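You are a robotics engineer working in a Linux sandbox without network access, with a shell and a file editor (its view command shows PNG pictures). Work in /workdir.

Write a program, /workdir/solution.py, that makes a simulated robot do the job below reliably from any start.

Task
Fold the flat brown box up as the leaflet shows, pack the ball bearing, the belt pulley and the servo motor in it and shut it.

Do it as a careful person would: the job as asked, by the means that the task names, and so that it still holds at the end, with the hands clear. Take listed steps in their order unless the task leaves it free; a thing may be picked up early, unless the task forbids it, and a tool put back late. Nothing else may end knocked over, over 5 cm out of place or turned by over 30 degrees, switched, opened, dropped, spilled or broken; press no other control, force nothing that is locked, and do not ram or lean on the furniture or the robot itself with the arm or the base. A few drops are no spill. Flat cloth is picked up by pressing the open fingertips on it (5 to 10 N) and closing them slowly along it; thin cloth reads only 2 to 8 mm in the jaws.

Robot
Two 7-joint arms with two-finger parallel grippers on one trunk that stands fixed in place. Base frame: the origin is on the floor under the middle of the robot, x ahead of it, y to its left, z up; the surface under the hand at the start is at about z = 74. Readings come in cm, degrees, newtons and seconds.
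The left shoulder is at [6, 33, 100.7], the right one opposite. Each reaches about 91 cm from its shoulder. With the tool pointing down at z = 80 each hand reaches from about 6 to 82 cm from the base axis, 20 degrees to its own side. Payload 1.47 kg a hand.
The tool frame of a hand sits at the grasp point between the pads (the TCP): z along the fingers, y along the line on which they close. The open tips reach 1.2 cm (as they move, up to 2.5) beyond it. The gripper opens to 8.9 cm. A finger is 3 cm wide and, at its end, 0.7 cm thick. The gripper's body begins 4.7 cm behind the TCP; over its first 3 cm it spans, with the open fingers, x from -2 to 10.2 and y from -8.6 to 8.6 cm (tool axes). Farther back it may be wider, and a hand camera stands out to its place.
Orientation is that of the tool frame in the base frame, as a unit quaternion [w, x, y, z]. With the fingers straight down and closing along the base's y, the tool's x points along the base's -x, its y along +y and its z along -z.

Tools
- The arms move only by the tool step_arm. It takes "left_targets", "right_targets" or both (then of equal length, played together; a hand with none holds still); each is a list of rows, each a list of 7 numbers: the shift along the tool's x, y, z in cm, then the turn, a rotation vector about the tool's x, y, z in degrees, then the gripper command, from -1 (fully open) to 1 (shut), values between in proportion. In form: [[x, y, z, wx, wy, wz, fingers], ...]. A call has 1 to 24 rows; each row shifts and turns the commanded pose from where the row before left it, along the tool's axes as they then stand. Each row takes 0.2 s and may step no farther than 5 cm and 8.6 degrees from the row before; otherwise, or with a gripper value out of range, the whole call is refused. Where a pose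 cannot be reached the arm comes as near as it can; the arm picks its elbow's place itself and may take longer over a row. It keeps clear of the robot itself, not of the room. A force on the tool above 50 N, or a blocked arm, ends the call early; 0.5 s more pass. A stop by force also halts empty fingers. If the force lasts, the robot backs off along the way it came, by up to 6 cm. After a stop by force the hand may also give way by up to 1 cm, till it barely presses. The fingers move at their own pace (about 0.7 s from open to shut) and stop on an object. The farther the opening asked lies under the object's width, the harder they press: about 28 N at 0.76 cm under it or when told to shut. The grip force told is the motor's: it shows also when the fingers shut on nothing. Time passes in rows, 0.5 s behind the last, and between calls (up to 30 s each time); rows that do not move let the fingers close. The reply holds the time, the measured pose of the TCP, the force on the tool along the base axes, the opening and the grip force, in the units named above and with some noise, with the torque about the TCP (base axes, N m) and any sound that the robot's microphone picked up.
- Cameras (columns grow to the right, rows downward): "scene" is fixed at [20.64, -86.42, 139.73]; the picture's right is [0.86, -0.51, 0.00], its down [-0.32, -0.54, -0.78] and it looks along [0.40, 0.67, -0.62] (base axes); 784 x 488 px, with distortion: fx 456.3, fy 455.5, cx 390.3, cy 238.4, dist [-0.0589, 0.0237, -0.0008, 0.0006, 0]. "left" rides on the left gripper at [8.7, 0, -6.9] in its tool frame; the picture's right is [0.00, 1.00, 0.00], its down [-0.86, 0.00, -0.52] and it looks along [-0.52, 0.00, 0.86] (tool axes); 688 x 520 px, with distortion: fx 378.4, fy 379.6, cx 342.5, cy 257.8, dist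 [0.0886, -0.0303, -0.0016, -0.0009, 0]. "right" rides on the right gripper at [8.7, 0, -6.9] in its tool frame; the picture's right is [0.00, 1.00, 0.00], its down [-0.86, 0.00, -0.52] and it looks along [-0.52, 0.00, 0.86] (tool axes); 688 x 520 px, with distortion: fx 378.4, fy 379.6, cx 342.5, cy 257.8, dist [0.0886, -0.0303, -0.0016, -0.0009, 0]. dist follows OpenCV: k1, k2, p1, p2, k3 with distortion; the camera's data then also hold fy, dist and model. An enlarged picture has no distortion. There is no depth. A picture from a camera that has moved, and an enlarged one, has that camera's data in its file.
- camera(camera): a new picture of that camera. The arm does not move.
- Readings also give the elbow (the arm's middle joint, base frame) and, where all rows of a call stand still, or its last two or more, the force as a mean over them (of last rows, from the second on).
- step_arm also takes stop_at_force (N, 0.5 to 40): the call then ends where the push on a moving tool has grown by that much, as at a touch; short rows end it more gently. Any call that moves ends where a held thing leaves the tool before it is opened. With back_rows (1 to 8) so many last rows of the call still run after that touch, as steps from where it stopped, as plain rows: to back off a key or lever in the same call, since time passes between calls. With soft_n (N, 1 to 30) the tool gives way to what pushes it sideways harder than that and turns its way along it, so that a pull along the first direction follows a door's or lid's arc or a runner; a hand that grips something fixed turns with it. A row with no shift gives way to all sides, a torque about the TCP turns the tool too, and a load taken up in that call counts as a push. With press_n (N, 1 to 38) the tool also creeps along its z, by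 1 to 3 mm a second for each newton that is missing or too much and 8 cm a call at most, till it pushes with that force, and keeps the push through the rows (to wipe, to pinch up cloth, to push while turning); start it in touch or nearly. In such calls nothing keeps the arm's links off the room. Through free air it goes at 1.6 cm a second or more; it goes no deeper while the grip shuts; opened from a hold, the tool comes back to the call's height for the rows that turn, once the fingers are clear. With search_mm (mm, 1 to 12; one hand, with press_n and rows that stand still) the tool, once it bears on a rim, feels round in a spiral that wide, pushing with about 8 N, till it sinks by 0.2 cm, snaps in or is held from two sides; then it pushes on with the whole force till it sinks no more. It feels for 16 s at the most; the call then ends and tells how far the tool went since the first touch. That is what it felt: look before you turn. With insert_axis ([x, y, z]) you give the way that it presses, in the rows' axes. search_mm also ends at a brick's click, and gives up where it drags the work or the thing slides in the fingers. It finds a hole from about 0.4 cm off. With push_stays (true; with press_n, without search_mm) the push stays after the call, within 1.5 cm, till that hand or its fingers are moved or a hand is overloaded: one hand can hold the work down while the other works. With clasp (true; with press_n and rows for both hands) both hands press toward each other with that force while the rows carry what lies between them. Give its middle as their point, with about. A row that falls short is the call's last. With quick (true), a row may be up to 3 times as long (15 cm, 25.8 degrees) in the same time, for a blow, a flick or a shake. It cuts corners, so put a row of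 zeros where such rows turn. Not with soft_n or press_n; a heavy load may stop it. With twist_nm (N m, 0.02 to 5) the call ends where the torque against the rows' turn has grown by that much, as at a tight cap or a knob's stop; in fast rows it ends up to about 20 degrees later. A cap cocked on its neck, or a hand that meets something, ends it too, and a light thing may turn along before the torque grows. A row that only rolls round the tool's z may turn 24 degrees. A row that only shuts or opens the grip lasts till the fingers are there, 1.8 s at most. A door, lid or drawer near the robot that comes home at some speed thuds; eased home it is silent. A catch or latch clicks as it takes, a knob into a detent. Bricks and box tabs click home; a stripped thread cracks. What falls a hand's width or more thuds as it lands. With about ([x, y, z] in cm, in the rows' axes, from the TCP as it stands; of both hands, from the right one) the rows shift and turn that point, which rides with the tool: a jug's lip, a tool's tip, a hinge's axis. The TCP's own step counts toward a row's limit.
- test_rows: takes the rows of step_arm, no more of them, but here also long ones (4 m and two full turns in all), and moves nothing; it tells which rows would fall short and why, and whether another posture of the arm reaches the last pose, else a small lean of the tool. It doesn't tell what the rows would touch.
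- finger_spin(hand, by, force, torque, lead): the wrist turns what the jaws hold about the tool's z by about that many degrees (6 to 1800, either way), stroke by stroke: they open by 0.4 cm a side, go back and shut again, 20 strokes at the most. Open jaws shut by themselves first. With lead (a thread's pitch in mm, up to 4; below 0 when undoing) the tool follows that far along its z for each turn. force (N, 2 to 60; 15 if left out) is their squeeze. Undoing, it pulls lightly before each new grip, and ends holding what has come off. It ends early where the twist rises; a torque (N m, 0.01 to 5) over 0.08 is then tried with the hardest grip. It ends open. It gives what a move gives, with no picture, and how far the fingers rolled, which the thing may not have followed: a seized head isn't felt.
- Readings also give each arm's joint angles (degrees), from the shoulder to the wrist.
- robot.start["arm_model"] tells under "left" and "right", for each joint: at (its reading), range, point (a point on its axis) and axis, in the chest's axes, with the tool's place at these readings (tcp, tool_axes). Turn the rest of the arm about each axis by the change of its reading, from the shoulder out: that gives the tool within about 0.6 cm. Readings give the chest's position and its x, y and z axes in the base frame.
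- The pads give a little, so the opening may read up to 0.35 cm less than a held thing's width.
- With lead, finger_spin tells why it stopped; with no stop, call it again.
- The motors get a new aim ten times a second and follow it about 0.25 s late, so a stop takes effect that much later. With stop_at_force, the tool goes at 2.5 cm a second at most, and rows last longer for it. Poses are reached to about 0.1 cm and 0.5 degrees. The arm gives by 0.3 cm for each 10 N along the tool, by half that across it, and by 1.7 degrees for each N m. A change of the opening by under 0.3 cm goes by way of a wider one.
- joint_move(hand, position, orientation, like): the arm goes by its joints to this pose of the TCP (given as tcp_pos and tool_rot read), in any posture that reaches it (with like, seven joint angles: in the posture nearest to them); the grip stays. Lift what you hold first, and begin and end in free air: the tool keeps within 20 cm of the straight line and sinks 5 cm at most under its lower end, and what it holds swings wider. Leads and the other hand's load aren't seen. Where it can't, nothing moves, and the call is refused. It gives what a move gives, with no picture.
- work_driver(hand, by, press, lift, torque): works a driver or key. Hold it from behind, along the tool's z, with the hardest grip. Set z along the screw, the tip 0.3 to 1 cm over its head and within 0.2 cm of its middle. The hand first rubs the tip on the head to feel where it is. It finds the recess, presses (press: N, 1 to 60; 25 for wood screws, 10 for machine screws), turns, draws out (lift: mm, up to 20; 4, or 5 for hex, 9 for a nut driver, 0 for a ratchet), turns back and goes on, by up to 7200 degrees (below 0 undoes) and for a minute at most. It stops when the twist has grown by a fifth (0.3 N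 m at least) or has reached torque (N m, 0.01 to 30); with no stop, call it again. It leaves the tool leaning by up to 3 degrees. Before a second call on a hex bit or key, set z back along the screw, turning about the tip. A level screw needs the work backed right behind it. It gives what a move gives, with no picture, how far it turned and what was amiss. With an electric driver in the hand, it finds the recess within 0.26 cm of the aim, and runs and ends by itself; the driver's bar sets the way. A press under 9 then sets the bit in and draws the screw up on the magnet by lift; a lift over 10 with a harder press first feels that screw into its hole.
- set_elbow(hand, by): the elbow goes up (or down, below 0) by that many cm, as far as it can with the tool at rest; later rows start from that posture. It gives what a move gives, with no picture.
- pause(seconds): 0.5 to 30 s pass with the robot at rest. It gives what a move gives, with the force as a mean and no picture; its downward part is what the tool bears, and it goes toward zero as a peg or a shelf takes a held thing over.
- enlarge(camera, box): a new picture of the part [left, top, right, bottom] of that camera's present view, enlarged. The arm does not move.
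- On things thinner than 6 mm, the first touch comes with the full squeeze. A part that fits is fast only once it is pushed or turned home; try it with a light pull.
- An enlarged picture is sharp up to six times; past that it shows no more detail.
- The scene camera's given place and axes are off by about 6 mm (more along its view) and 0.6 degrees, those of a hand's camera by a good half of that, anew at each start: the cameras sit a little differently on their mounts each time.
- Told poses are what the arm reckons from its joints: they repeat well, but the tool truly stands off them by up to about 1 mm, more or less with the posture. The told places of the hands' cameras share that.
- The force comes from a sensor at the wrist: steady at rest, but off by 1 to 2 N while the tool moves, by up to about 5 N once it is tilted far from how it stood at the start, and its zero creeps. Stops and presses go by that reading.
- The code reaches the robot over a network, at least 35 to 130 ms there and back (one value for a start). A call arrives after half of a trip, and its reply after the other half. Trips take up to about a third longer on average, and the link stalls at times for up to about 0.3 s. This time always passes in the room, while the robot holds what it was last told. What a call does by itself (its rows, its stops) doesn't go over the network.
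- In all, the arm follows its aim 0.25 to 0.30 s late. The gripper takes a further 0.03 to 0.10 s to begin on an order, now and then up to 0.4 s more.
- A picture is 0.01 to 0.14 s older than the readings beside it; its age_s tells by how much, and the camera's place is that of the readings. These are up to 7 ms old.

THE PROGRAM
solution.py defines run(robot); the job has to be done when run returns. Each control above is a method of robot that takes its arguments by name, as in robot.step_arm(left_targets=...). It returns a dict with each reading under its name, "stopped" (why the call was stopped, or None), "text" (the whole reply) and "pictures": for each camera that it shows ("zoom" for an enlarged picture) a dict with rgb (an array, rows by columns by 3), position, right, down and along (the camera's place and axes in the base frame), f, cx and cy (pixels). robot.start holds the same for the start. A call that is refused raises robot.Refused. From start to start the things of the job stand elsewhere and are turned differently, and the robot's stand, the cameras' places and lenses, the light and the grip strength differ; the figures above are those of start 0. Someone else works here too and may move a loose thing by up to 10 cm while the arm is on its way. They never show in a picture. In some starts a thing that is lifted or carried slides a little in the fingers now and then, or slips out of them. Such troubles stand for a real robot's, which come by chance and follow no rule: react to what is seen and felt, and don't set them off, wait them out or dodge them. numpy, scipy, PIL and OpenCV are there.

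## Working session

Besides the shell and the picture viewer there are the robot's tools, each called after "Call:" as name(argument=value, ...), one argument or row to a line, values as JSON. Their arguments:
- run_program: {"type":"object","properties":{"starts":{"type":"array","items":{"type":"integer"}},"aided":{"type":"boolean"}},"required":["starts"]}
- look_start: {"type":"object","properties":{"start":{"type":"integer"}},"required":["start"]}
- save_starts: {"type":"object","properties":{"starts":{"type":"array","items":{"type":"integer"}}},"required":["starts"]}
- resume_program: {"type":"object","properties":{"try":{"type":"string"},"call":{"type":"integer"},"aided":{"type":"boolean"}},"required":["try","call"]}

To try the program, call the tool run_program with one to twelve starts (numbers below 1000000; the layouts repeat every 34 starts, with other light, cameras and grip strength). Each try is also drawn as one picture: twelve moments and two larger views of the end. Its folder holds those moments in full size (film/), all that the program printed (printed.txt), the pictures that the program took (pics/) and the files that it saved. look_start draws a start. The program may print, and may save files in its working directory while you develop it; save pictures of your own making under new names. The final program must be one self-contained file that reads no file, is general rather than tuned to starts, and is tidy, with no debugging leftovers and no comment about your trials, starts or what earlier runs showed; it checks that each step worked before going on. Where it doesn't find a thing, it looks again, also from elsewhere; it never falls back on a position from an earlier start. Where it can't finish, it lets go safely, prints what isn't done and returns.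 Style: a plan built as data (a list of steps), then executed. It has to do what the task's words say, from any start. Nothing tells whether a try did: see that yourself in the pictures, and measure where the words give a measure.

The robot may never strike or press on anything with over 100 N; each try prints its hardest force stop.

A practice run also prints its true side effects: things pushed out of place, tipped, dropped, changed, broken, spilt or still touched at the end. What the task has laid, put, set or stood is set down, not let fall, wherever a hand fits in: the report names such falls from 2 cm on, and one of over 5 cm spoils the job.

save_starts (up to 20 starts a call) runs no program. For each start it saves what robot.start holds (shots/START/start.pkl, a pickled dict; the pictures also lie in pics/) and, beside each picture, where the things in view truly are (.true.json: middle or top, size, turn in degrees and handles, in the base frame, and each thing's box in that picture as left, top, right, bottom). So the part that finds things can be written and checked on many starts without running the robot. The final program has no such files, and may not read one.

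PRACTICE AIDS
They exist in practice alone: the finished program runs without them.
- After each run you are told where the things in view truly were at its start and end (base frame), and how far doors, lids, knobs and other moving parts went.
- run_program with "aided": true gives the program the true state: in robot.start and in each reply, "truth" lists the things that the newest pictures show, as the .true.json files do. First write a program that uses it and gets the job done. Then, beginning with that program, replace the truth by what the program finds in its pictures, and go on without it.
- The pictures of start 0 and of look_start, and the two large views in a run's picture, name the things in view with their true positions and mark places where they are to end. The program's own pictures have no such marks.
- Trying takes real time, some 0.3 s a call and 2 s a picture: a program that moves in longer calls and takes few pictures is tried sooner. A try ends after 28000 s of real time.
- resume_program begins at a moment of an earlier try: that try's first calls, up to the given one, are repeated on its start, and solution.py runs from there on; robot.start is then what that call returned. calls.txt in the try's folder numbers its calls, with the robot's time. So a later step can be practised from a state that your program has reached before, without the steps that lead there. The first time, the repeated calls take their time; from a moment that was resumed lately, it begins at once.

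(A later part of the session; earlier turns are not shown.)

```bash
cd /workdir; cat src/d_pack.py src/e_plan.py src/z_dev.py; cat sm lg
```

```text
PACKING = {"ball bearing": (-5.6, 1.2), "belt pulley": (0.0, -1.2), "servo motor": (5.6, 1.2)}  # places in the tray
# Ways to grip each part: the heading of the pads and their middle, in the part's own axes, and the width that they meet.
GRIPS = {"ball bearing": [(direction, (0, 0), 4.7) for direction in range(0, 180, 15)],
         "belt pulley": [(direction, (0, 0), 4.4) for direction in range(0, 180, 15)],
         "servo motor": [(90, (0, -1.4), 4.0), (0, (-1.2, -0.25), 3.6)]}
READY = 7.4  # opening of the jaws on the way down to a part
TIP_CLEARANCE = 0.3


def distance_from(box, points, half_width, back, front):
    """How far points are from a rectangle that goes with the box."""
    x, y, _ = np.moveaxis(box.local(points), -1, 0)
    return np.hypot(np.maximum(abs(x) - half_width, 0), np.maximum(np.maximum(back - y, y - front), 0))


def in_the_way(job, points):
    """Whether a part lying there would be met by the box or the hands, or be too far off to take from straight above."""
    room = distance_from(job.place, points, 15.5, -35, 24)
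    for pose in on_the_way(job.box, job.place):
        room = np.minimum(room, np.minimum(distance_from(pose, points, 15.5, -35, 14.4), distance_from(pose, points, 10, 0, 20)) + 0.7)
    return (room < 4.5) | (np.linalg.norm((points - SHOULDERS["left"])[..., :2], axis=-1) > REACH)


def free_spot(job, name):
    """The nearest patch of bare table that is out of the way."""
    edge_room = cv2.distanceTransform(np.uint8(job.bare), cv2.DIST_L2, 5) * DESK.cell
    way_room = cv2.distanceTransform(np.uint8(~in_the_way(job, DESK.points)), cv2.DIST_L2, 5) * DESK.cell
    part_room = np.min([np.linalg.norm(DESK.points - part.at, axis=-1) for other, part in job.parts.items() if other != name], 0)
    room = np.minimum(np.minimum(edge_room - 3.5, 1.5 * way_room - 0.7), part_room - 7.0)
    spot, _ = DESK.peak(np.minimum(room, 2.5) - 0.04 * np.linalg.norm(DESK.points - job.parts[name].at, axis=-1) - 9 * (room <= 0))
    if room.max() <= 0:
        raise Failed(f"there is no free spot for the {name}")
    return spot


class Grasp(namedtuple("Grasp", "yaw lean width offset")):
    """The left hand's hold on a part: `offset` leads from the part's middle to the pads, in axes that turn with the hand."""

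    def aim(self, at, opening):
        slant = np.sin(np.radians(self.lean))
        tip = at + turn(UP, self.yaw) @ (self.offset + [1.2 * slant, 0, TIP_CLEARANCE + PAD * slant])
        return with_jaws(Aim(tip, down(self.yaw, self.lean, self.yaw + 180), self.width), opening)


def with_jaws(aim, opening):
    return Aim.at_tcp(aim.tcp, aim.rot, opening)


def choose_grasp(job, name):
    """The grasp that is in reach with the least lean and leaves the fingers most room."""
    part, choices = job.parts[name], []
    azimuth = bearing_of(part.at - SHOULDERS["left"])
    rim = rim_points(job.box)[0][0]
    walls = rim[rim[:, 2] > TABLE + 2] * [1, 1, 0] + TABLE * UP
    for direction, point, width in GRIPS[name]:
        yaw = azimuth + (part.yaw + direction - azimuth + 90) % 180 - 90
        leaning = (Grasp(yaw, lean, width, turn(UP, part.yaw - yaw) @ [*point, 0]) for lean in range(0, 41, 5))
        grasp = next((grasp for grasp in leaning if in_reach("left", grasp.aim(part.at, 0))), None)
        if grasp:
            fingers, knuckles = (grasp.aim(part.at, 0).tip + np.outer([-span, span], heading(yaw + 90)) for span in (READY / 2 + 0.6, 6.5))
            room = min(cdist(fingers, [other.at for other in job.parts.values() if other is not part]).min() - 2.5,
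                       cdist([*fingers, *knuckles], walls).min(initial=np.inf))
            choices.append((3 * max(0, 3.0 - room) + grasp.lean / 10 + abs(yaw - azimuth) / 120, grasp))
    if not choices:
        raise Failed(f"the {name} is out of reach")
    return min(choices, key=lambda choice: choice[0])[1]


def move_part(job, name, spot, yaw=None, height=3.5):
    """Picks a part up, carries it over at a height and sets it down gently."""
    arms, part, grasp = job.arms, job.parts[name], choose_grasp(job, name)
    arms.travel("left", grasp.aim(part.at, READY))
    arms.move({"left": [grasp.aim(part.at, 0)] * 5})
    if abs(arms.width("left") - grasp.width) > 0.8:
        raise Failed(f"the {name} isn't between the jaws")
    job.carried = name
    goal = (grasp if yaw is None else grasp._replace(yaw=yaw)).aim(spot, 0)
    arms.travel("left", goal.raised(2.0), height, carrying=True)
    if arms.width("left") < grasp.width - 1.0:
        raise Failed(f"the {name} slipped out")
    set_down(job, goal.raised(-0.8))
    job.parts[name] = Part(np.array([*spot[:2], TABLE]), part.yaw, seen=False)


def set_down(job, lowest):
    """Lowers the held part till it bears on something, and lets go."""
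    arms = job.arms
    arms.move({"left": lowest}, step=0.2, stop_at_force=3, carrying=True)
    rest = with_jaws(arms.here("left"), arms.width("left") + 1.5)
    arms.move({"left": [rest] * 3 + [rest.raised(9)]}, step=2.0, free=True)
    job.carried = None


def strays(job):
    return [name for name, part in job.parts.items() if in_the_way(job, part.at)]


def make_room(job):
    rest(job, "right")
    for name in strays(job):
        find_part(job, name)
        move_part(job, name, free_spot(job, name))


def packed(job, name):
    x, y, _ = job.box.local(job.parts[name].at)
    return job.parts[name].seen and abs(x) < 6.8 and -5.6 < y < 4.6


def tray_spot(job, name):
    """The part's own place in the tray, or the nearest one that leaves room for the fingers."""
    spots = np.array([(x, y, CARD) for x in np.linspace(-5.6, 5.6, 15) for y in np.linspace(-2.4, 2.4, 5)])
    others = job.box.local([part.at for other, part in job.parts.items() if other != name])
    room = np.linalg.norm((spots[:, None] - others) * [1, 0.6, 0], axis=-1).min(1)
    return job.box.world(spots[np.argmax(np.minimum(room, 5.4) - 0.02 * np.linalg.norm(spots[:, :2] - PACKING[name], axis=1))])


def pack(job, name):
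    rest(job, "right")
    find_part(job, name)
    if packed(job, name):
        return
    if choose_grasp(job, name).lean > 0:
        move_part(job, name, free_spot(job, name))
        find_part(job, name)
    move_part(job, name, tray_spot(job, name), job.box.yaw, 7.5)


class Job:
    """What the program knows of the work."""

    def __init__(self, robot):
        self.arms = Arms(robot)
        self.cameras = {hand: Camera() for hand in HANDS}
        self.box = self.place = self.bare = self.carried = None
        self.parts = {}

    @property
    def headroom(self):
        return 18 if self.box is None or self.box.folds["back wall"] > 8 else 13 if self.box.folds["front wall"] > 8 else 10


def overhead(point, height, yaw=0.0, lean=20):
    """The hand, jaws open, with its camera looking down at a point of the table from a height; with less lean, at a slant."""
    rot = down(yaw, lean, yaw + 180)
    along = rot @ CAMERA_AXIS
    return Aim.at_tcp(np.array([*point[:2], TABLE]) + along * height / along[2] - rot @ CAMERA_PLACE, rot, JAW_SPAN)


def photograph(job, hand):
    return View(job.arms.robot.camera(camera=hand)["pictures"][hand], job.cameras[hand])


def hover(job, hand, aim):
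    """Takes an empty hand to a pose well above the work, its arm in a fresh posture."""
    arms, here = job.arms, job.arms.here(hand)
    if np.linalg.norm(here.tip - aim.tip) > 0.5 or not np.allclose(here.rot, aim.rot, atol=0.02):
        lifted = here.raised(max(0.0, TABLE + job.headroom + 5 - here.tip[2]))
        if lifted.tip[2] > here.tip[2] or here.opening != aim.opening:
            arms.move({hand: [lifted, with_jaws(lifted, aim.opening)]}, free=True)
        arms.swing_to(hand, aim)


def look(job, hand, *viewpoint, **options):
    hover(job, hand, overhead(*viewpoint, **options))
    return photograph(job, hand)


def rest(job, hand):
    hover(job, hand, Aim([44, 26 if hand == "left" else -46, TABLE + 24], down(), JAW_SPAN))


LOOKOUTS = [("right", (52, -28)), ("left", (52, 22)), ("left", (62, 2)), ("left", (42, 4)), ("left", (64, 26)), ("right", (62, -40))]
TRUSTED = 0.7  # share of the box's outline that has to agree with the pictures


def survey(job):
    """Looks over the table, from more places until the blank and all parts have shown, and chooses the work place."""
    views = []
    job.arms.move({hand: with_jaws(job.arms.here(hand), JAW_SPAN) for hand in HANDS})
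    for hand, point in LOOKOUTS:
        job.arms.swing_to(hand, overhead(point, 48))
        views.append(photograph(job, hand))
        if len(views) >= 3:
            box, share = find_box(views, Box(*point, 0.0), {}, 180)
            job.parts = find_parts(views, (58, 6), 36)
            if share > TRUSTED and len(job.parts) == len(LOOKS):
                job.box, job.bare = box, bare_table(views)
                edge = DESK.low[0] + DESK.cell * np.median(job.bare[:, job.bare.sum(0) > 40].argmax(0))
                job.place = Box(np.clip(edge + 7.5, 51.0, 54.5), -17.0, 0.0)
                return


def inspect(job, expected):
    """Looks at the box from above and from behind, and from further places while the pictures leave doubt."""
    rest(job, "left")
    views = [look(job, "right", job.box.world([-4, 0, 0]), 30, lean=0)] if "lid" in expected else []
    for count, (x, y, height) in enumerate(((-7, -3, 46), (-7, -21, 46), (0, -10, 52), (-12, 6, 52))):
        views.append(look(job, "right", np.clip(job.box.origin[:2] + [x, y], (40, -50), (58, 6)), height))
        if count:
            box, share = find_box(views, job.box, expected, 44)
            if share > TRUSTED:
                job.box = box
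                job.parts.update(find_parts(views, box.origin, 18))
                return
    raise Failed("the box can't be made out")


def find_part(job, name):
    """Looks at a part from straight above. If it isn't where it was, looks for it from higher up."""
    for point in [point for hand, point in LOOKOUTS if hand == "left"]:
        for _ in range(3):
            at = job.parts[name].at
            job.arms.travel("left", overhead(at, 22, bearing_of(at - SHOULDERS["left"])), job.headroom)
            seen = find_parts([photograph(job, "left")], at, 16)
            job.parts.update(seen)
            if name not in seen:
                break
            if np.linalg.norm(seen[name].at - at) < 4:
                return
        job.parts.update(find_parts([look(job, "left", point, 48)], point, 36))
    raise Failed(f"the {name} isn't to be seen")


def calibrate(job):
    """Learns how the right camera sits on its hand, from views of the box with the hand turned three ways."""
    rest(job, "left")
    views = [look(job, "right", job.box.world([0, -3, 0]), 36, yaw) for yaw in (-70, 0, 80)]
    job.box, share = adjust(views, job.box, calibrate=True)
    job.cameras["right"].calibrated = share > TRUSTED


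def back_off(job):
    """Sets down or lets go what the hands hold, and lifts them clear."""
    arms = job.arms
    arms.told = {hand: arms.pose(hand) for hand in HANDS}
    if job.carried and arms.width("left") > 1.5:
        here = arms.here("left")
        with suppress(Failed):
            set_down(job, here.raised(TABLE - here.tip[2]))
    job.carried = None
    for hand in sorted(HANDS, key=lambda hand: abs(arms.force(hand)[2])):
        aim = arms.here(hand)
        if arms.opening[hand] < arms.width(hand) - 0.15:
            aim = with_jaws(aim, min(JAW_SPAN, arms.width(hand) + 2.0))
        with suppress(Failed):
            arms.move({hand: [aim] * 3 + [aim.raised(max(0.0, TABLE + 14 - aim.tip[2]))]}, step=1.0, free=True)
    with suppress(Failed):
        arms.move({hand: arms.here(hand).shifted(-10 * outward(hand, arms.here(hand)) + 6 * UP) for hand in HANDS}, free=True)


def nothing(job):
    pass


def lid_place(job):
    return Box(*job.place.world([0, 11, 0])[:2], 0.0)


def locked(job):
    return job.box.folds["front wall"] > 82 and job.box.folds["wall top"] + job.box.folds["inner wall"] > 150


def shut(job):
    return job.box.folds["back wall"] > 82 and abs(job.box.folds["back wall"] + job.box.folds["lid"] - 180) < 5


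# `expected` holds the angles at which panels should come to rest, and is None where the step does its own looking.
Step = namedtuple("Step", "what act done expected settle", defaults=[{}, nothing])


def folding(what, act, names, settle=nothing):
    return Step(what, act, lambda job: all(stands(job.box, name) for name in names), {name: FOLDED[name][0] for name in names}, settle)


PLAN = [
    Step("find the blank and the parts", survey, lambda job: job.box is not None, None),
    Step("move the parts out of the way", make_room, lambda job: not strays(job)),
    Step("draw the blank within reach", drag_blank, lambda job: roles_for_side(job.box, -1) is not None),
    folding("fold up the near side", partial(fold_side, side=-1), ["near side"]),
    Step("slide the blank to the work place", lambda job: carry_box(job, -1, job.place), lambda job: stands_at(job.box, job.place)),
    Step("calibrate the camera", calibrate, lambda job: job.cameras["right"].calibrated, None),
    folding("fold up the far side", partial(fold_side, side=1), ["far side"]),
    folding("turn the ears in", fold_ears, [f"{side} {end} ear" for side in SIDES.values() for end in ENDS.values()]),
    Step("lift the front", lift_front, lambda job: stands(job.box, "front wall"), {"front wall": 43, "wall top": 18, "inner wall": 6}),
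    Step("roll the front wall over the ears and lock it", roll_front, locked,
         {"front wall": 90, "wall top": 80, "inner wall": 100, "near side": 89, "far side": 89}),
    Step("slide the tray to the left", lambda job: carry_box(job, 1, lid_place(job)), lambda job: stands_at(job.box, lid_place(job))),
    folding("raise the back wall and fold the lid's wings and flap", crease_lid, ["back wall", *LID_PANELS], level_tray),
    *(Step(f"pack the {name}", partial(pack, name=name), partial(packed, name=name)) for name in PACKING),
    Step("shut the lid", shut_lid, shut, {"back wall": 90, "lid": 90, "flap": 90}),
]
TRIES = 4


def carry_out(job, step):
    """Does a step, looks at what came of it, and tries again if need be. Returns whether it is done."""
    for _ in range(TRIES):
        if step.done(job):
            return True
        try:
            step.act(job)
        except (Failed, job.arms.robot.Refused) as trouble:
            print(f"Trouble in '{step.what}': {trouble}")
            back_off(job)
        step.settle(job)
        if step.expected is not None:
            inspect(job, step.expected)
    return step.done(job)


def run(robot):
    job, steps = Job(robot), list(PLAN)
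    try:
        while steps and carry_out(job, steps[0]):
            steps.pop(0)
    except (Failed, robot.Refused) as trouble:
        print(f"Giving up: {trouble}")
        back_off(job)
    print("Not done: " + "; ".join(step.what for step in steps) if steps else "The box is folded, packed and shut.")

np.set_printoptions(precision=2,suppress=True,linewidth=200)
_log=open('log.txt','w'); T={}; JOB=None; N=[0]; VERB=[2]
def print(*a): _log.write(' '.join(str(x) for x in a)+'\n'); _log.flush()
def note(r):
    t=r.get('truth')
    if t:
        if isinstance(t,dict): t=t.get('things',[])
        for x in t: T[x['name'].replace('flat brown box ','')]=x
SH={'left side':'Sf','right side':'Sn','left front ear':'Eff','right front ear':'Efn','left back ear':'Ebf','right back ear':'Ebn','front wall':'FW','wall top':'WT','inner wall':'IW','back wall':'BW','lid':'LID','left lid wing':'Wf','right lid wing':'Wn','lid flap':'FL'}
_prev={}
def angles(all=False):
    o=[]
    for k,s in SH.items():
        if k in T and 'now' in T[k]:
            v=round(T[k]['now'])
            if (all and v) or abs(v-_prev.get(k,0))>=1: o.append(f'{s}={v}')
            _prev[k]=v
    return ' '.join(o)
def f1(v): return '['+' '.join(f'{x:.1f}' for x in v)+']'
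def f2(v): return '['+' '.join(f'{x:.2f}' for x in v)+']'
def trace(arms,control,a):
    r=arms.reply; note(r); N[0]+=1
    if not VERB[0] and not ('out of reach' in r['text']): return
    box=JOB.box or Box(0,0,0); s=f"{N[0]:3d} {'jm' if control=='joint_move' else 'press' if 'press_n' in a else 'touch' if 'stop_at_force' in a else 'mv' if control=='step_arm' else control}"
    for h in HANDS:
        if h+'_targets' in a or a.get('hand')==h or (VERB[0]>1 and np.linalg.norm(arms.force(h))>3 and np.linalg.norm(arms.force(h)-_prev.get(h,0))>2.5):
            tcp,rot=arms.pose(h); w=arms.width(h)
            s+=f" {h[0].upper()}{f2(box.local(tcp+finger_length(w)*rot[:,2]))}"
            F=arms.force(h)@box.rot; _prev[h]=arms.force(h)
            if np.linalg.norm(F)>1.6: s+=f"F{f1(F)}"
            q=np.array(r[h+'_joint angles'])
            if control=='joint_move' or (np.abs(q[[0,2,4,6]])>163).any() or q[1]>108 or q[1]<-106 or q[3]>170 or q[3]<12 or q[5]<-85: s+=' q'+str(np.int32(np.round(q)).tolist()).replace(' ','')
            if w>0.05: s+=f" w{w:.2f}"+(f"/{r[h+'_finger_force']:.0f}N" if r[h+'_finger_force']>1 else '')
    if 'flat brown box' in T:
        b=T['flat brown box']; d=box.local(b['centre']); dy=(b['yaw']-box.yaw)%360-180
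        k=f"{f1(d)}{dy:.0f}/{b['tilt']}"
        if k!=_prev.get('box'): s+=' box'+k
        _prev['box']=k
    s+=' '+angles()
    for n in GRIPS:
        if n in T:
            c=np.array(T[n]['centre'])
            if n in _prev and np.linalg.norm(c-_prev[n])>0.35: s+=f" {n.split()[1]}{f1(c)}/{T[n]['tilt']}"
            if n not in _prev or np.linalg.norm(c-_prev[n])>0.35: _prev[n]=c
    if r['stopped'] and 'as much' not in r['stopped']: s+=' STOP '+r['stopped'].split(';')[0][:110]
    for l in r['text'].split('\n'):
        if 'reach' in l or 'sound' in l.lower() or 'click' in l.lower() or 'heard' in l.lower(): s+=' !'+l[:160]
    print(s)
    if r['stopped'] and 'limit' in r['stopped']: print(r['text'])
import pickle
NAMES={'left side':'far side','right side':'near side','left front ear':'far front ear','right front ear':'near front ear','left back ear':'far back ear','right back ear':'near back ear','front wall':'front wall','wall top':'wall top','inner wall':'inner wall','back wall':'back wall','lid':'lid','left lid wing':'far wing','right lid wing':'near wing','lid flap':'flap'}
def true_box():
    b=T['flat brown box']; return Box(b['centre'][0],b['centre'][1],(b['yaw']%360)-180,{n:T[k]['now'] for k,n in NAMES.items() if k in T})
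def true_parts():
    return {n:Part(np.array([*T[n]['centre'][:2],TABLE]),T[n]['yaw']) for n in GRIPS if n in T}
K=[0]
_call=Arms.call
def _traced(self,control,**a):
    r=_call(self,control,**a); trace(self,control,a); return r
Arms.call=_traced
def photograph(job,hand):
    r=job.arms.robot.camera(camera=hand); note(r); K[0]+=1; N[0]+=1
    p=dict(r['pictures'][hand]); p['truth']={k:dict(v) for k,v in T.items()}; p['hand']=hand; p['step']=STEP[0]
    p['mount']=job.cameras[hand].mount.copy()
    t=r.get('truth') or []; p['fresh']=[x['name'] for x in (t.get('things',[]) if isinstance(t,dict) else t)]
    pickle.dump(p,open(f'{K[0]:02d}_{STEP[0]}_{hand}.pkl','wb'))
    return View(r['pictures'][hand],job.cameras[hand])
def cmpbox(b):
    if not T: return f'{f1(b.origin[:2])} {b.yaw:.1f} '+' '.join(f'{SH[k]}={b.folds[n]:.0f}' for k,n in NAMES.items() if abs(b.folds[n])>3)
    t=true_box(); d=t.local(b.origin)
    return f'd[{d[0]:5.2f} {d[1]:5.2f}] {(b.yaw-t.yaw+180)%360-180:5.2f} '+' '.join(f'{SH[k]}={b.folds[n]:.0f}/{t.folds[n]:.0f}' for k,n in NAMES.items() if abs(b.folds[n]-t.folds[n])>(12 if 'ear' in n.split() else 2 if n=='lid' else 6))
_adjust=adjust
def adjust(views,box,calibrate=False):
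    b,share=_adjust(views,box,calibrate); calibrate and print('see',len(views),f'{share:.2f}',cmpbox(b),f2(views[0].mount) if calibrate else ''); return b,share
_find_box=find_box
def find_box(views,*a):
    b,share=_find_box(views,*a); print('see',len(views),f'{share:.2f}',cmpbox(b)); return b,share
_find_parts=find_parts
def find_parts(*a):
    P=_find_parts(*a)
    if P: print('parts',' '.join(n.split()[1]+(f1(p.at[:2]-T[n]['centre'][:2]) if n in T else f1(p.at[:2])) for n,p in P.items()))
    return P
_carry_out=carry_out
def carry_out(job,step):
    i=ALL.index(step); STEP[0]=f's{i}'; print('==',i,step.what,job.arms.reply['time'])
    ok=_carry_out(job,step)
    if i==0 and ok: print('place',f1(job.place.origin),'box',f1(job.box.origin),round(job.box.yaw))
    return ok
STEP=['sv']; ALL=list(PLAN); _run=run; _Job=Job
def dev(robot,first=0,last=99,place=None,tries=4,mount=(0,)*6):
    global JOB,Job,TRIES
    note(robot.start); job=JOB=_Job(robot); Job=lambda robot: job; TRIES=tries
    if first>0:
        job.box=true_box().folded({k:v for st in ALL[:first] for k,v in (st.expected or {}).items()}).folded({n:T[k]['now'] for k,n in NAMES.items() if k in T}); job.parts=true_parts(); job.place=Box(*place,0.0); job.bare=np.ones(DESK.points.shape[:2],bool)
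        for h,m in zip(('right',),(mount,)): job.cameras[h].mount[:]=m; job.cameras[h].calibrated=True
    PLAN[:]=ALL[first:last+1]; _run(robot)
    if T: print('END',angles(True),{n:f1(true_box().local(T[n]['centre'])) for n in GRIPS if n in T})

def snap(job,cam,name,box=None):
    from PIL import Image
    r=job.arms.robot.enlarge(camera=cam,box=box) if box else job.arms.robot.camera(camera=cam)
    note(r); Image.fromarray(r['pictures']['zoom' if box else cam]['rgb']).save(name+'.png')
#!/usr/bin/env python3
# sm RUN [v]: summary of each start of a run; without v only what is unusual
import sys,glob,re,os
V=len(sys.argv)>2
for d in sorted(glob.glob('/workdir/runs/'+sys.argv[1]+'*/')):
    print('---',os.path.basename(d[:-1])); step='?'; n=0; worst=0
    for l in open(d+'log.txt'):
        l=re.sub(' +',' ',l.strip())
        if l.startswith('=='): step=l.split()[1]; n=0
        elif l.startswith('see'):
            n+=1; m=re.match(r'see \d (\S+) d\[ ?(\S+) (\S+)\] (\S+)(.*)',l)
            if m and int(step)>=5: worst=max(worst,abs(float(m[2])),abs(float(m[3])))
            if V or n>1 or float(l.split()[2])<0.93 or (m and '=' in m[5]): print(f'[{step}]',l[:200])
        elif l.startswith('parts'):
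            if V: print(f'[{step}]',l)
        elif re.match(r'\d+ ',l):
            if ('out of reach' in l or 'STOP' in l) and not ('left the tool' in l and (step=='9' or 'w8' in l)): print(f'[{step}]  ',l[:210])
        elif l and not re.match('left|right|chest|time|stopped in',l): print(f'[{step}]',l[:230])
    print('worst pose error',worst)
#!/bin/bash
# lg [pattern] : condensed log of a run
if [ -n "$1" ]; then d=$(ls -d /workdir/runs/$1*/ | tail -1); else d=$(ls -d /workdir/runs/*/ | tail -1); fi; echo $d
cat $d/log.txt | grep -v '^ *[0-9]* \(mv\|touch\|jm\) [LR]\[[^]]*\]\( w[0-9.]*\)\? *$' | sed 's/stopped in row/row/' | cut -c1-200
```

```bash
cd /workdir; ./sm 067; for s in 1 9 15; do echo; echo "#### $s"; grep -n "^== 3" -A32 runs/067_start$s/log.txt | cut -c1-190 | head -40; done
```

```text
--- 067_start1
[0] place [51.0 -17.0 74.0] box [56.0 -27.8 74.0] 4
[3]   39 press L[0.86 2.56 0.46]F[6.5 -1.0 31.1] box[-0.2 0.8 0.1]-0/0 STOP stopped in row 11 (left hand): the arm was blocked (hand on something outside)
[3]   40 press L[0.89 2.58 0.48]F[6.3 -1.1 31.1] STOP stopped in row 11 (left hand): the arm was blocked (hand on something outside)
[3] Trouble in 'fold up the near side': stopped in row 11 (left hand): the arm was blocked (hand on something outside); the commanded pose is now the measured one
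[3] see 2 1.00 d[ 0.04 -0.74] 0.21 Sn=-9/0
[3]   57 press L[0.98 2.45 0.45]F[6.2 -0.8 31.2] STOP stopped in row 11 (left hand): the arm was blocked (hand on something outside)
[3]   58 press L[1.00 2.44 0.45]F[7.1 -2.4 31.2] STOP stopped in row 11 (left hand): the arm was blocked (hand on something outside)
[3] Trouble in 'fold up the near side': stopped in row 11 (left hand): the arm was blocked (hand on something outside); the commanded pose is now the measured one
[3] see 2 1.00 d[-0.01 -0.71] 0.18 Sn=-10/0
[3]   75 press L[0.98 2.42 0.46]F[7.3 -2.0 30.4] STOP stopped in row 11 (left hand): the arm was blocked (hand on something outside)
[3]   76 press L[0.95 2.45 0.48]F[6.7 -3.1 30.9] box[-0.1 0.7 0.1]-0/0 STOP stopped in row 11 (left hand): the arm was blocked (hand on something outside)
[3] Trouble in 'fold up the near side': stopped in row 11 (left hand): the arm was blocked (hand on something outside); the commanded pose is now the measured one
[3] see 2 1.00 d[ 0.08 -0.80] 0.10 Sn=-9/0
[3] Not done: fold up the near side; slide the blank to the work place; calibrate the camera; fold up the far side; turn the ears in; lift the front; roll the front wall over the ears and lock it; slide the tray to the left; raise the
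[3] END {'ball bearing': '[-5.8 46.5 0.9]', 'belt pulley': '[7.1 45.1 0.9]', 'servo motor': '[16.5 39.2 0.9]'}
worst pose error 0
--- 067_start15
[0] place [51.0 -17.0 74.0] box [55.2 -31.4 74.0] 15
[3]   59 press L[1.00 2.43 0.49]F[6.4 -0.0 31.4] STOP stopped in row 11 (left hand): the arm was blocked (hand on something outside)
[3]   60 press L[0.95 2.43 0.53]F[6.4 -0.0 31.5] box[-0.1 -0.0 0.1]0/0 STOP stopped in row 11 (left hand): the arm was blocked (hand on something outside)
[3] Trouble in 'fold up the near side': stopped in row 11 (left hand): the arm was blocked (hand on something outside); the commanded pose is now the measured one
[3] see 2 1.00 d[ 0.15 -0.11] 0.69 Sn=-7/0
[3]   77 press L[0.91 2.46 0.50]F[6.2 -0.3 31.6] box[-0.1 0.1 0.1]-1/0 STOP stopped in row 11 (left hand): the arm was blocked (hand on something outside)
[3]   78 press L[0.93 2.40 0.53]F[6.4 -0.3 31.5] box[-0.2 0.0 0.1]-1/0 STOP stopped in row 11 (left hand): the arm was blocked (hand on something outside)
[3] Trouble in 'fold up the near side': stopped in row 11 (left hand): the arm was blocked (hand on something outside); the commanded pose is now the measured one
[3] see 2 1.00 d[ 0.14 -0.07] 0.70 Sn=-6/0
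[3]   95 press L[1.00 2.50 0.49]F[5.9 -0.2 31.8] STOP stopped in row 11 (left hand): the arm was blocked (hand on something outside)
[3]   96 press L[1.02 2.46 0.52]F[5.7 0.2 31.6] box[-0.1 -0.0 0.1]-1/0 STOP stopped in row 11 (left hand): the arm was blocked (hand on something outside)
[3] Trouble in 'fold up the near side': stopped in row 11 (left hand): the arm was blocked (hand on something outside); the commanded pose is now the measured one
[3] see 2 1.00 d[ 0.08 -0.03] 0.70 Sn=-7/0
[3] Not done: fold up the near side; slide the blank to the work place; calibrate the camera; fold up the far side; turn the ears in; lift the front; roll the front wall over the ears and lock it; slide the tray to the left; raise the
[3] END {'ball bearing': '[-5.7 34.3 0.9]', 'belt pulley': '[9.0 31.5 0.9]', 'servo motor': '[18.3 29.7 0.9]'}
worst pose error 0
--- 067_start2
[0] place [51.0 -17.0 74.0] box [52.6 -8.2 74.0] -7
[1] Trouble in 'move the parts out of the way': the belt pulley isn't between the jaws
[1]   31 mv L[1.60 26.23 3.50] pulley[64.0 15.0 74.9]/0 STOP stopped in row 5 (left hand): the held thing left the tool
[1] Trouble in 'move the parts out of the way': stopped in row 5 (left hand): the held thing left the tool; the commanded pose is now the measured one
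[1] see 2 1.00 d[ 0.24 -0.11] -0.48
[1] see 2 1.00 d[ 0.25 -0.12] -0.50
[3]   80 press L[0.93 2.47 0.54]F[-1.6 -0.3 3.4] w1.40 box[-0.5 0.3 0.1]1/0 STOP stopped in row 3 (left hand): the force on the tool passed its limit at 50 N (the readings are from after the
[3] stops so far: 1, the hardest at 50 N
[3] Trouble in 'fold up the near side': stopped in row 3 (left hand): the force on the tool passed its limit at 50 N (the readings are from after the stop); the commanded pose is now the measured one
[11]   276 press L[-0.07 -18.43 0.55]F[6.4 -1.7 28.2] STOP stopped in row 10 (left hand): the arm was blocked (hand on something outside)
[15] see 3 0.97 d[ 0.07 -0.20] -0.39 LID=87/91
[15] The box is folded, packed and shut.
[15] END Sf=89 Sn=89 Eff=90 Efn=90 Ebf=90 Ebn=90 FW=90 WT=78 IW=101 BW=90 LID=91 Wf=91 Wn=90 FL=89 {'ball bearing': '[-5.4 1.1 1.2]', 'belt pulley': '[0.2 -1.2 1.2]', 'servo motor': '[5.7 1.1 1.2]'}
worst pose error 0.2
--- 067_start30
[0] place [51.0 -17.0 74.0] box [59.0 -8.8 74.0] -28
[1] Trouble in 'move the parts out of the way': the servo motor isn't between the jaws
[1] see 2 1.00 d[-0.15 -0.19] 0.18
[5] see 3 0.99 d[-0.03 0.01] 0.17 LID=5/0 [-0.00 -0.02 -0.54 0.13 0.01 0.00]
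[8] see 2 0.98 d[-0.02 -0.11] -0.55 IW=5/12
[11]   244 mv L[0.31 1.90 14.74]F[-1.3 2.9 2.7] R[-0.11 -27.45 0.51]F[-0.9 -1.2 2.7] box[0.6 -4.4 7.5]-2/57 Sf=88 Sn=88 WT=78 IW=101 LID=2 STOP stopped in row 12 (left hand): the force on the tool passed its limit at 
[11] stops so far: 1, the hardest at 50 N
[11] Trouble in 'raise the back wall and fold the lid's wings and flap': stopped in row 12 (left hand): the force on the tool passed its limit at 50 N (the readings are from after the stop); the commanded pose is now the measured one
[11] see 2 1.00 d[ 0.10 -0.02] -0.30 FL=13/0
[11]   257 mv L[-0.81 -15.82 16.33] box[-0.1 0.0 0.1]0/0 !left hand out of reach, approached as far as the arm can: row 15 (row 15: the arm would meet the other arm; short by 2.8 cm and 2.0 degrees)
[11] Trouble in 'raise the back wall and fold the lid's wings and flap': a hand can't reach where it should
[11] see 2 1.00 d[ 0.13 0.02] -0.34 Wf=-6/0
[11]   277 press L[-0.09 -18.53 0.57]F[7.0 -3.6 27.8] box[-0.1 -0.2 2.1]0/13 STOP stopped in row 10 (left hand): the arm was blocked (hand on something outside)
[11]   278 press L[-0.13 -18.49 0.61]F[7.6 -3.4 27.6] STOP stopped in row 10 (left hand): the arm was blocked (hand on something outside)
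[11] Trouble in 'raise the back wall and fold the lid's wings and flap': stopped in row 10 (left hand): the arm was blocked (hand on something outside); the commanded pose is now the measured one
[11] see 2 1.00 d[ 0.10 -0.02] -0.30 Wf=-6/0
[11] Not done: raise the back wall and fold the lid's wings and flap; pack the ball bearing; pack the belt pulley; pack the servo motor; shut the lid
[11] END Sf=88 Sn=89 Eff=90 Efn=90 Ebf=79 Ebn=79 FW=90 WT=78 IW=101 BW=13 LID=1 {'ball bearing': '[-1.3 37.3 0.9]', 'belt pulley': '[12.1 29.6 0.9]', 'servo motor': '[20.6 34.1 0.9]'}
worst pose error 0.17
--- 067_start5
[0] place [51.0 -17.0 74.0] box [49.6 -14.1 74.0] 26
[9] see 2 0.99 d[-0.12 -0.11] 0.31 WT=76/57 IW=103/36
[9] see 2 0.99 d[-0.14 -0.04] -0.51
[11]   275 press L[-0.02 -18.53 0.58]F[7.9 -2.8 27.4] box[0.6 -1.3 4.3]-1/29 STOP stopped in row 10 (left hand): the arm was blocked (hand on something outside)
[11] see 2 1.00 d[-0.19 -0.04] 0.14 WT=79/71 IW=100/108
[12] see 2 1.00 d[-0.17 -0.07] 0.03 WT=79/71 IW=100/108
[13] see 2 1.00 d[-0.19 -0.06] 0.13 WT=78/71 IW=100/108
[14] see 2 1.00 d[-0.19 -0.04] 0.10 WT=78/71 IW=100/108
[15] see 3 0.98 d[-0.09 -0.29] -0.11 WT=108/72
[15] The box is folded, packed and shut.
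[15] END Sf=89 Sn=89 Eff=90 Efn=90 Ebf=90 Ebn=90 FW=90 WT=72 IW=107 BW=90 LID=91 Wf=90 Wn=90 FL=90 {'ball bearing': '[-5.6 1.1 1.2]', 'belt pulley': '[-0.2 -1.3 1.2]', 'servo motor': '[5.4 1.2 1.2]'}
worst pose error 0.29
--- 067_start9
[0] place [51.0 -17.0 74.0] box [62.1 -28.0 74.0] -10
[3]   59 press L[0.95 2.48 0.49]F[8.5 -3.1 31.9] STOP stopped in row 11 (left hand): the arm was blocked (hand on something outside)
[3]   60 press L[0.87 2.50 0.49]F[10.1 -3.8 30.8] box[-0.6 -0.7 0.2]-1/0 STOP stopped in row 11 (left hand): the arm was blocked (hand on something outside)
[3] Trouble in 'fold up the near side': stopped in row 11 (left hand): the arm was blocked (hand on something outside); the commanded pose is now the measured one
[3] see 2 0.98 d[ 0.58 0.71] 0.46 Sn=7/0
[3]   77 press L[1.04 2.49 0.51]F[9.3 -4.2 31.3] STOP stopped in row 11 (left hand): the arm was blocked (hand on something outside)
[3]   78 press L[1.03 2.49 0.53]F[10.0 -3.4 31.0] STOP stopped in row 11 (left hand): the arm was blocked (hand on something outside)
[3] Trouble in 'fold up the near side': stopped in row 11 (left hand): the arm was blocked (hand on something outside); the commanded pose is now the measured one
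[3] see 2 0.98 d[ 0.55 0.69] 0.44 Sn=7/0
[3]   95 press L[0.85 2.66 0.50]F[7.8 -2.3 33.7] box[-0.7 -0.6 0.1]-0/0 STOP stopped in row 10 (left hand): the force on the tool passed its limit at 50 N (the readings are from after the
[3] stops so far: 5, the hardest at 50 N
[3] Trouble in 'fold up the near side': stopped in row 10 (left hand): the force on the tool passed its limit at 50 N (the readings are from after the stop); the commanded pose is now the measured one
[3] see 2 0.98 d[ 0.59 0.69] 0.44 Sn=7/0
[3] Not done: fold up the near side; slide the blank to the work place; calibrate the camera; fold up the far side; turn the ears in; lift the front; roll the front wall over the ears and lock it; slide the tray to the left; raise the
[3] END {'ball bearing': '[-12.2 30.5 0.9]', 'belt pulley': '[9.2 35.1 0.9]', 'servo motor': '[-3.0 32.7 0.9]'}
worst pose error 0

#### 1
35:== 3 fold up the near side 64.1
36- 33 mv R[-16.82 -1.70 12.05] box[-0.1 0.8 0.1]-0/0 
37- 34 mv R[-17.81 -0.09 10.09] 
38- 35 touch R[-17.79 -0.04 2.98] 
39- 36 mv L[1.21 2.49 10.05] 
40- 37 touch L[0.93 2.46 1.11] 
41- 38 touch L[0.97 2.49 0.43] 
42- 39 press L[0.86 2.56 0.46]F[6.5 -1.0 31.1] box[-0.2 0.8 0.1]-0/0  STOP stopped in row 11 (left hand): the arm was blocked (hand on something outside)
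43- 40 press L[0.89 2.58 0.48]F[6.3 -1.1 31.1]  STOP stopped in row 11 (left hand): the arm was blocked (hand on something outside)
44-Trouble in 'fold up the near side': stopped in row 11 (left hand): the arm was blocked (hand on something outside); the commanded pose is now the measured one
45- 41 mv L[0.91 2.56 0.46]F[-0.6 1.4 2.6] R[-17.81 -0.05 14.03] 
46- 42 mv L[0.98 2.48 13.81] box[-0.1 0.7 0.1]-0/0 
47- 43 mv L[-5.16 10.47 19.71] R[-27.73 -0.45 19.97] 
48- 44 mv L[-5.37 11.00 20.95] w8.88 
49- 45 jm L[-7.99 54.68 23.99] q[10,-17,0,130,0,66,10] w8.88 
50- 46 mv R[-27.78 -0.48 21.26] w8.88 
51- 47 jm R[-3.52 -2.76 35.45] q[3,-18,0,119,-1,59,3] w8.88 
52- 49 jm R[-4.83 -20.60 35.45] q[-21,-13,-1,114,8,60,-25] w8.88 
53-see 2 1.00 d[ 0.04 -0.74]  0.21 Sn=-9/0
54- 51 mv R[-16.72 -1.69 12.16] box[-0.0 0.7 0.1]-0/0 
55- 52 mv R[-17.75 0.01 10.04] 
56- 53 touch R[-17.83 -0.03 3.05] 
57- 54 mv L[1.07 2.53 10.27] 
58- 55 touch L[0.94 2.44 1.12] 
59- 56 touch L[1.03 2.42 0.44] 
60- 57 press L[0.98 2.45 0.45]F[6.2 -0.8 31.2]  STOP stopped in row 11 (left hand): the arm was blocked (hand on something outside)
61- 58 press L[1.00 2.44 0.45]F[7.1 -2.4 31.2]  STOP stopped in row 11 (left hand): the arm was blocked (hand on something outside)
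62-Trouble in 'fold up the near side': stopped in row 11 (left hand): the arm was blocked (hand on something outside); the commanded pose is now the measured one
63- 59 mv L[1.04 2.40 0.46]F[-0.9 1.7 3.0] R[-17.79 0.05 13.90] 
64- 60 mv L[1.10 2.36 13.89] box[0.1 0.6 0.1]-0/0 
65- 61 mv L[-4.89 10.27 19.90] R[-27.71 -0.53 19.95] 
66- 62 mv L[-5.11 10.80 20.97] w8.88 
67- 63 jm L[-7.92 54.71 23.98] q[10,-17,0,130,0,67,10] w8.88 

#### 9
54:== 3 fold up the near side 112.2
55- 53 mv R[-16.37 -1.98 12.07] box[-0.6 -0.7 0.1]-1/0 
56- 54 mv R[-17.91 -0.19 10.01] 
57- 55 touch R[-17.75 -0.01 3.03] 
58- 56 mv L[1.01 2.58 10.09] 
59- 57 touch L[0.95 2.45 1.24] 
60- 58 touch L[0.95 2.44 0.45] 
61- 59 press L[0.95 2.48 0.49]F[8.5 -3.1 31.9]  STOP stopped in row 11 (left hand): the arm was blocked (hand on something outside)
62- 60 press L[0.87 2.50 0.49]F[10.1 -3.8 30.8] box[-0.6 -0.7 0.2]-1/0  STOP stopped in row 11 (left hand): the arm was blocked (hand on something outside)
63-Trouble in 'fold up the near side': stopped in row 11 (left hand): the arm was blocked (hand on something outside); the commanded pose is now the measured one
64- 61 mv L[0.91 2.48 0.50]F[-0.6 0.5 3.5] R[-17.79 0.09 13.93] box[-0.6 -0.7 0.1]-1/0 
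65- 62 mv L[1.07 2.45 13.93] 
66- 63 mv L[-7.45 7.72 19.92] R[-24.99 -6.83 19.92] 
67- 64 mv L[-7.71 8.20 21.09] w8.89 
68- 65 jm L[-19.16 41.46 24.11] q[10,-17,0,130,0,67,10] w8.89 
69- 66 mv R[-24.98 -6.84 21.17] w8.89 
70- 67 jm R[-2.58 -3.69 35.44] q[16,-20,1,120,-6,60,19] w8.89 
71- 69 jm R[1.27 -21.27 35.45] q[-9,-22,-1,122,4,60,-11] w8.89 
72-see 2 0.98 d[ 0.58  0.71]  0.46 Sn=7/0
73- 71 mv R[-16.30 -1.76 11.95] box[-0.6 -0.7 0.1]-0/0 
74- 72 mv R[-17.76 -0.07 9.95] 
75- 73 touch R[-17.74 -0.00 2.97] 
76- 74 mv L[1.04 2.53 10.29] 
77- 75 touch L[1.03 2.46 1.16] 
78- 76 touch L[1.09 2.43 0.42]F[0.6 -0.5 1.5] 
79- 77 press L[1.04 2.49 0.51]F[9.3 -4.2 31.3]  STOP stopped in row 11 (left hand): the arm was blocked (hand on something outside)
80- 78 press L[1.03 2.49 0.53]F[10.0 -3.4 31.0]  STOP stopped in row 11 (left hand): the arm was blocked (hand on something outside)
81-Trouble in 'fold up the near side': stopped in row 11 (left hand): the arm was blocked (hand on something outside); the commanded pose is now the measured one
82- 79 mv L[1.04 2.47 0.53]F[-0.5 0.2 3.2] R[-17.79 -0.04 14.07] 
83- 80 mv L[1.03 2.28 13.70] 
84- 81 mv L[-7.42 7.65 19.73] R[-25.00 -6.90 20.03] 
85- 82 mv L[-7.68 8.16 20.78] w8.89 
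86- 83 jm L[-19.27 41.37 23.97] q[10,-17,0,130,0,67,10] w8.89 

#### 15
54:== 3 fold up the near side 113.3
55- 53 mv R[-16.95 -1.68 11.89] box[-0.1 0.1 0.2]-1/0 
56- 54 mv R[-17.59 -0.03 9.93] 
57- 55 touch R[-17.79 -0.02 2.99] 
58- 56 mv L[1.07 2.63 10.03] 
59- 57 touch L[0.99 2.47 1.26] 
60- 58 touch L[1.00 2.44 0.46] box[-0.1 0.1 0.1]-1/0 
61- 59 press L[1.00 2.43 0.49]F[6.4 -0.0 31.4]  STOP stopped in row 11 (left hand): the arm was blocked (hand on something outside)
62- 60 press L[0.95 2.43 0.53]F[6.4 -0.0 31.5] box[-0.1 -0.0 0.1]0/0  STOP stopped in row 11 (left hand): the arm was blocked (hand on something outside)
63-Trouble in 'fold up the near side': stopped in row 11 (left hand): the arm was blocked (hand on something outside); the commanded pose is now the measured one
64- 61 mv L[0.96 2.40 0.50]F[-1.5 2.0 2.9] R[-17.85 -0.05 14.09] box[-0.1 -0.0 0.1]-1/0 
65- 62 mv L[1.07 2.29 13.83] 
66- 63 mv L[-4.33 10.70 19.81] R[-27.76 -1.43 20.07] 
67- 64 mv L[-4.55 11.20 20.95] w8.88 
68- 65 jm L[0.01 45.79 24.04] q[11,-17,-1,130,0,66,10] w8.88 
69- 66 mv R[-27.69 -1.32 21.30] w8.88 
70- 67 jm R[-3.79 -2.26 35.48] q[16,-20,0,121,-6,61,19] w8.88 
71- 69 jm R[-7.50 -19.91 35.45] q[-9,-23,-1,123,4,60,-12] w8.88 
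72-see 2 1.00 d[ 0.15 -0.11]  0.69 Sn=-7/0
73- 71 mv R[-16.92 -1.60 12.01] box[-0.1 0.1 0.1]-1/0 
74- 72 mv R[-17.69 -0.03 9.98] 
75- 73 touch R[-17.85 0.06 3.01] 
76- 74 mv L[1.04 2.60 9.79] 
77- 75 touch L[0.95 2.48 1.20] 
78- 76 touch L[0.98 2.46 0.47] box[-0.0 0.1 0.1]-1/0 
79- 77 press L[0.91 2.46 0.50]F[6.2 -0.3 31.6] box[-0.1 0.1 0.1]-1/0  STOP stopped in row 11 (left hand): the arm was blocked (hand on something outside)
80- 78 press L[0.93 2.40 0.53]F[6.4 -0.3 31.5] box[-0.2 0.0 0.1]-1/0  STOP stopped in row 11 (left hand): the arm was blocked (hand on something outside)
81-Trouble in 'fold up the near side': stopped in row 11 (left hand): the arm was blocked (hand on something outside); the commanded pose is now the measured one
82- 79 mv L[0.93 2.38 0.51]F[-1.2 1.9 2.9] R[-17.92 0.11 14.13] 
83- 80 mv L[0.95 2.34 13.82] 
84- 81 mv L[-4.38 10.80 19.83] R[-27.82 -1.23 20.01] 
85- 82 mv L[-4.59 11.30 20.93] w8.83 
86- 83 jm L[0.02 45.92 23.98] q[10,-17,0,130,0,66,10] w8.83 
```

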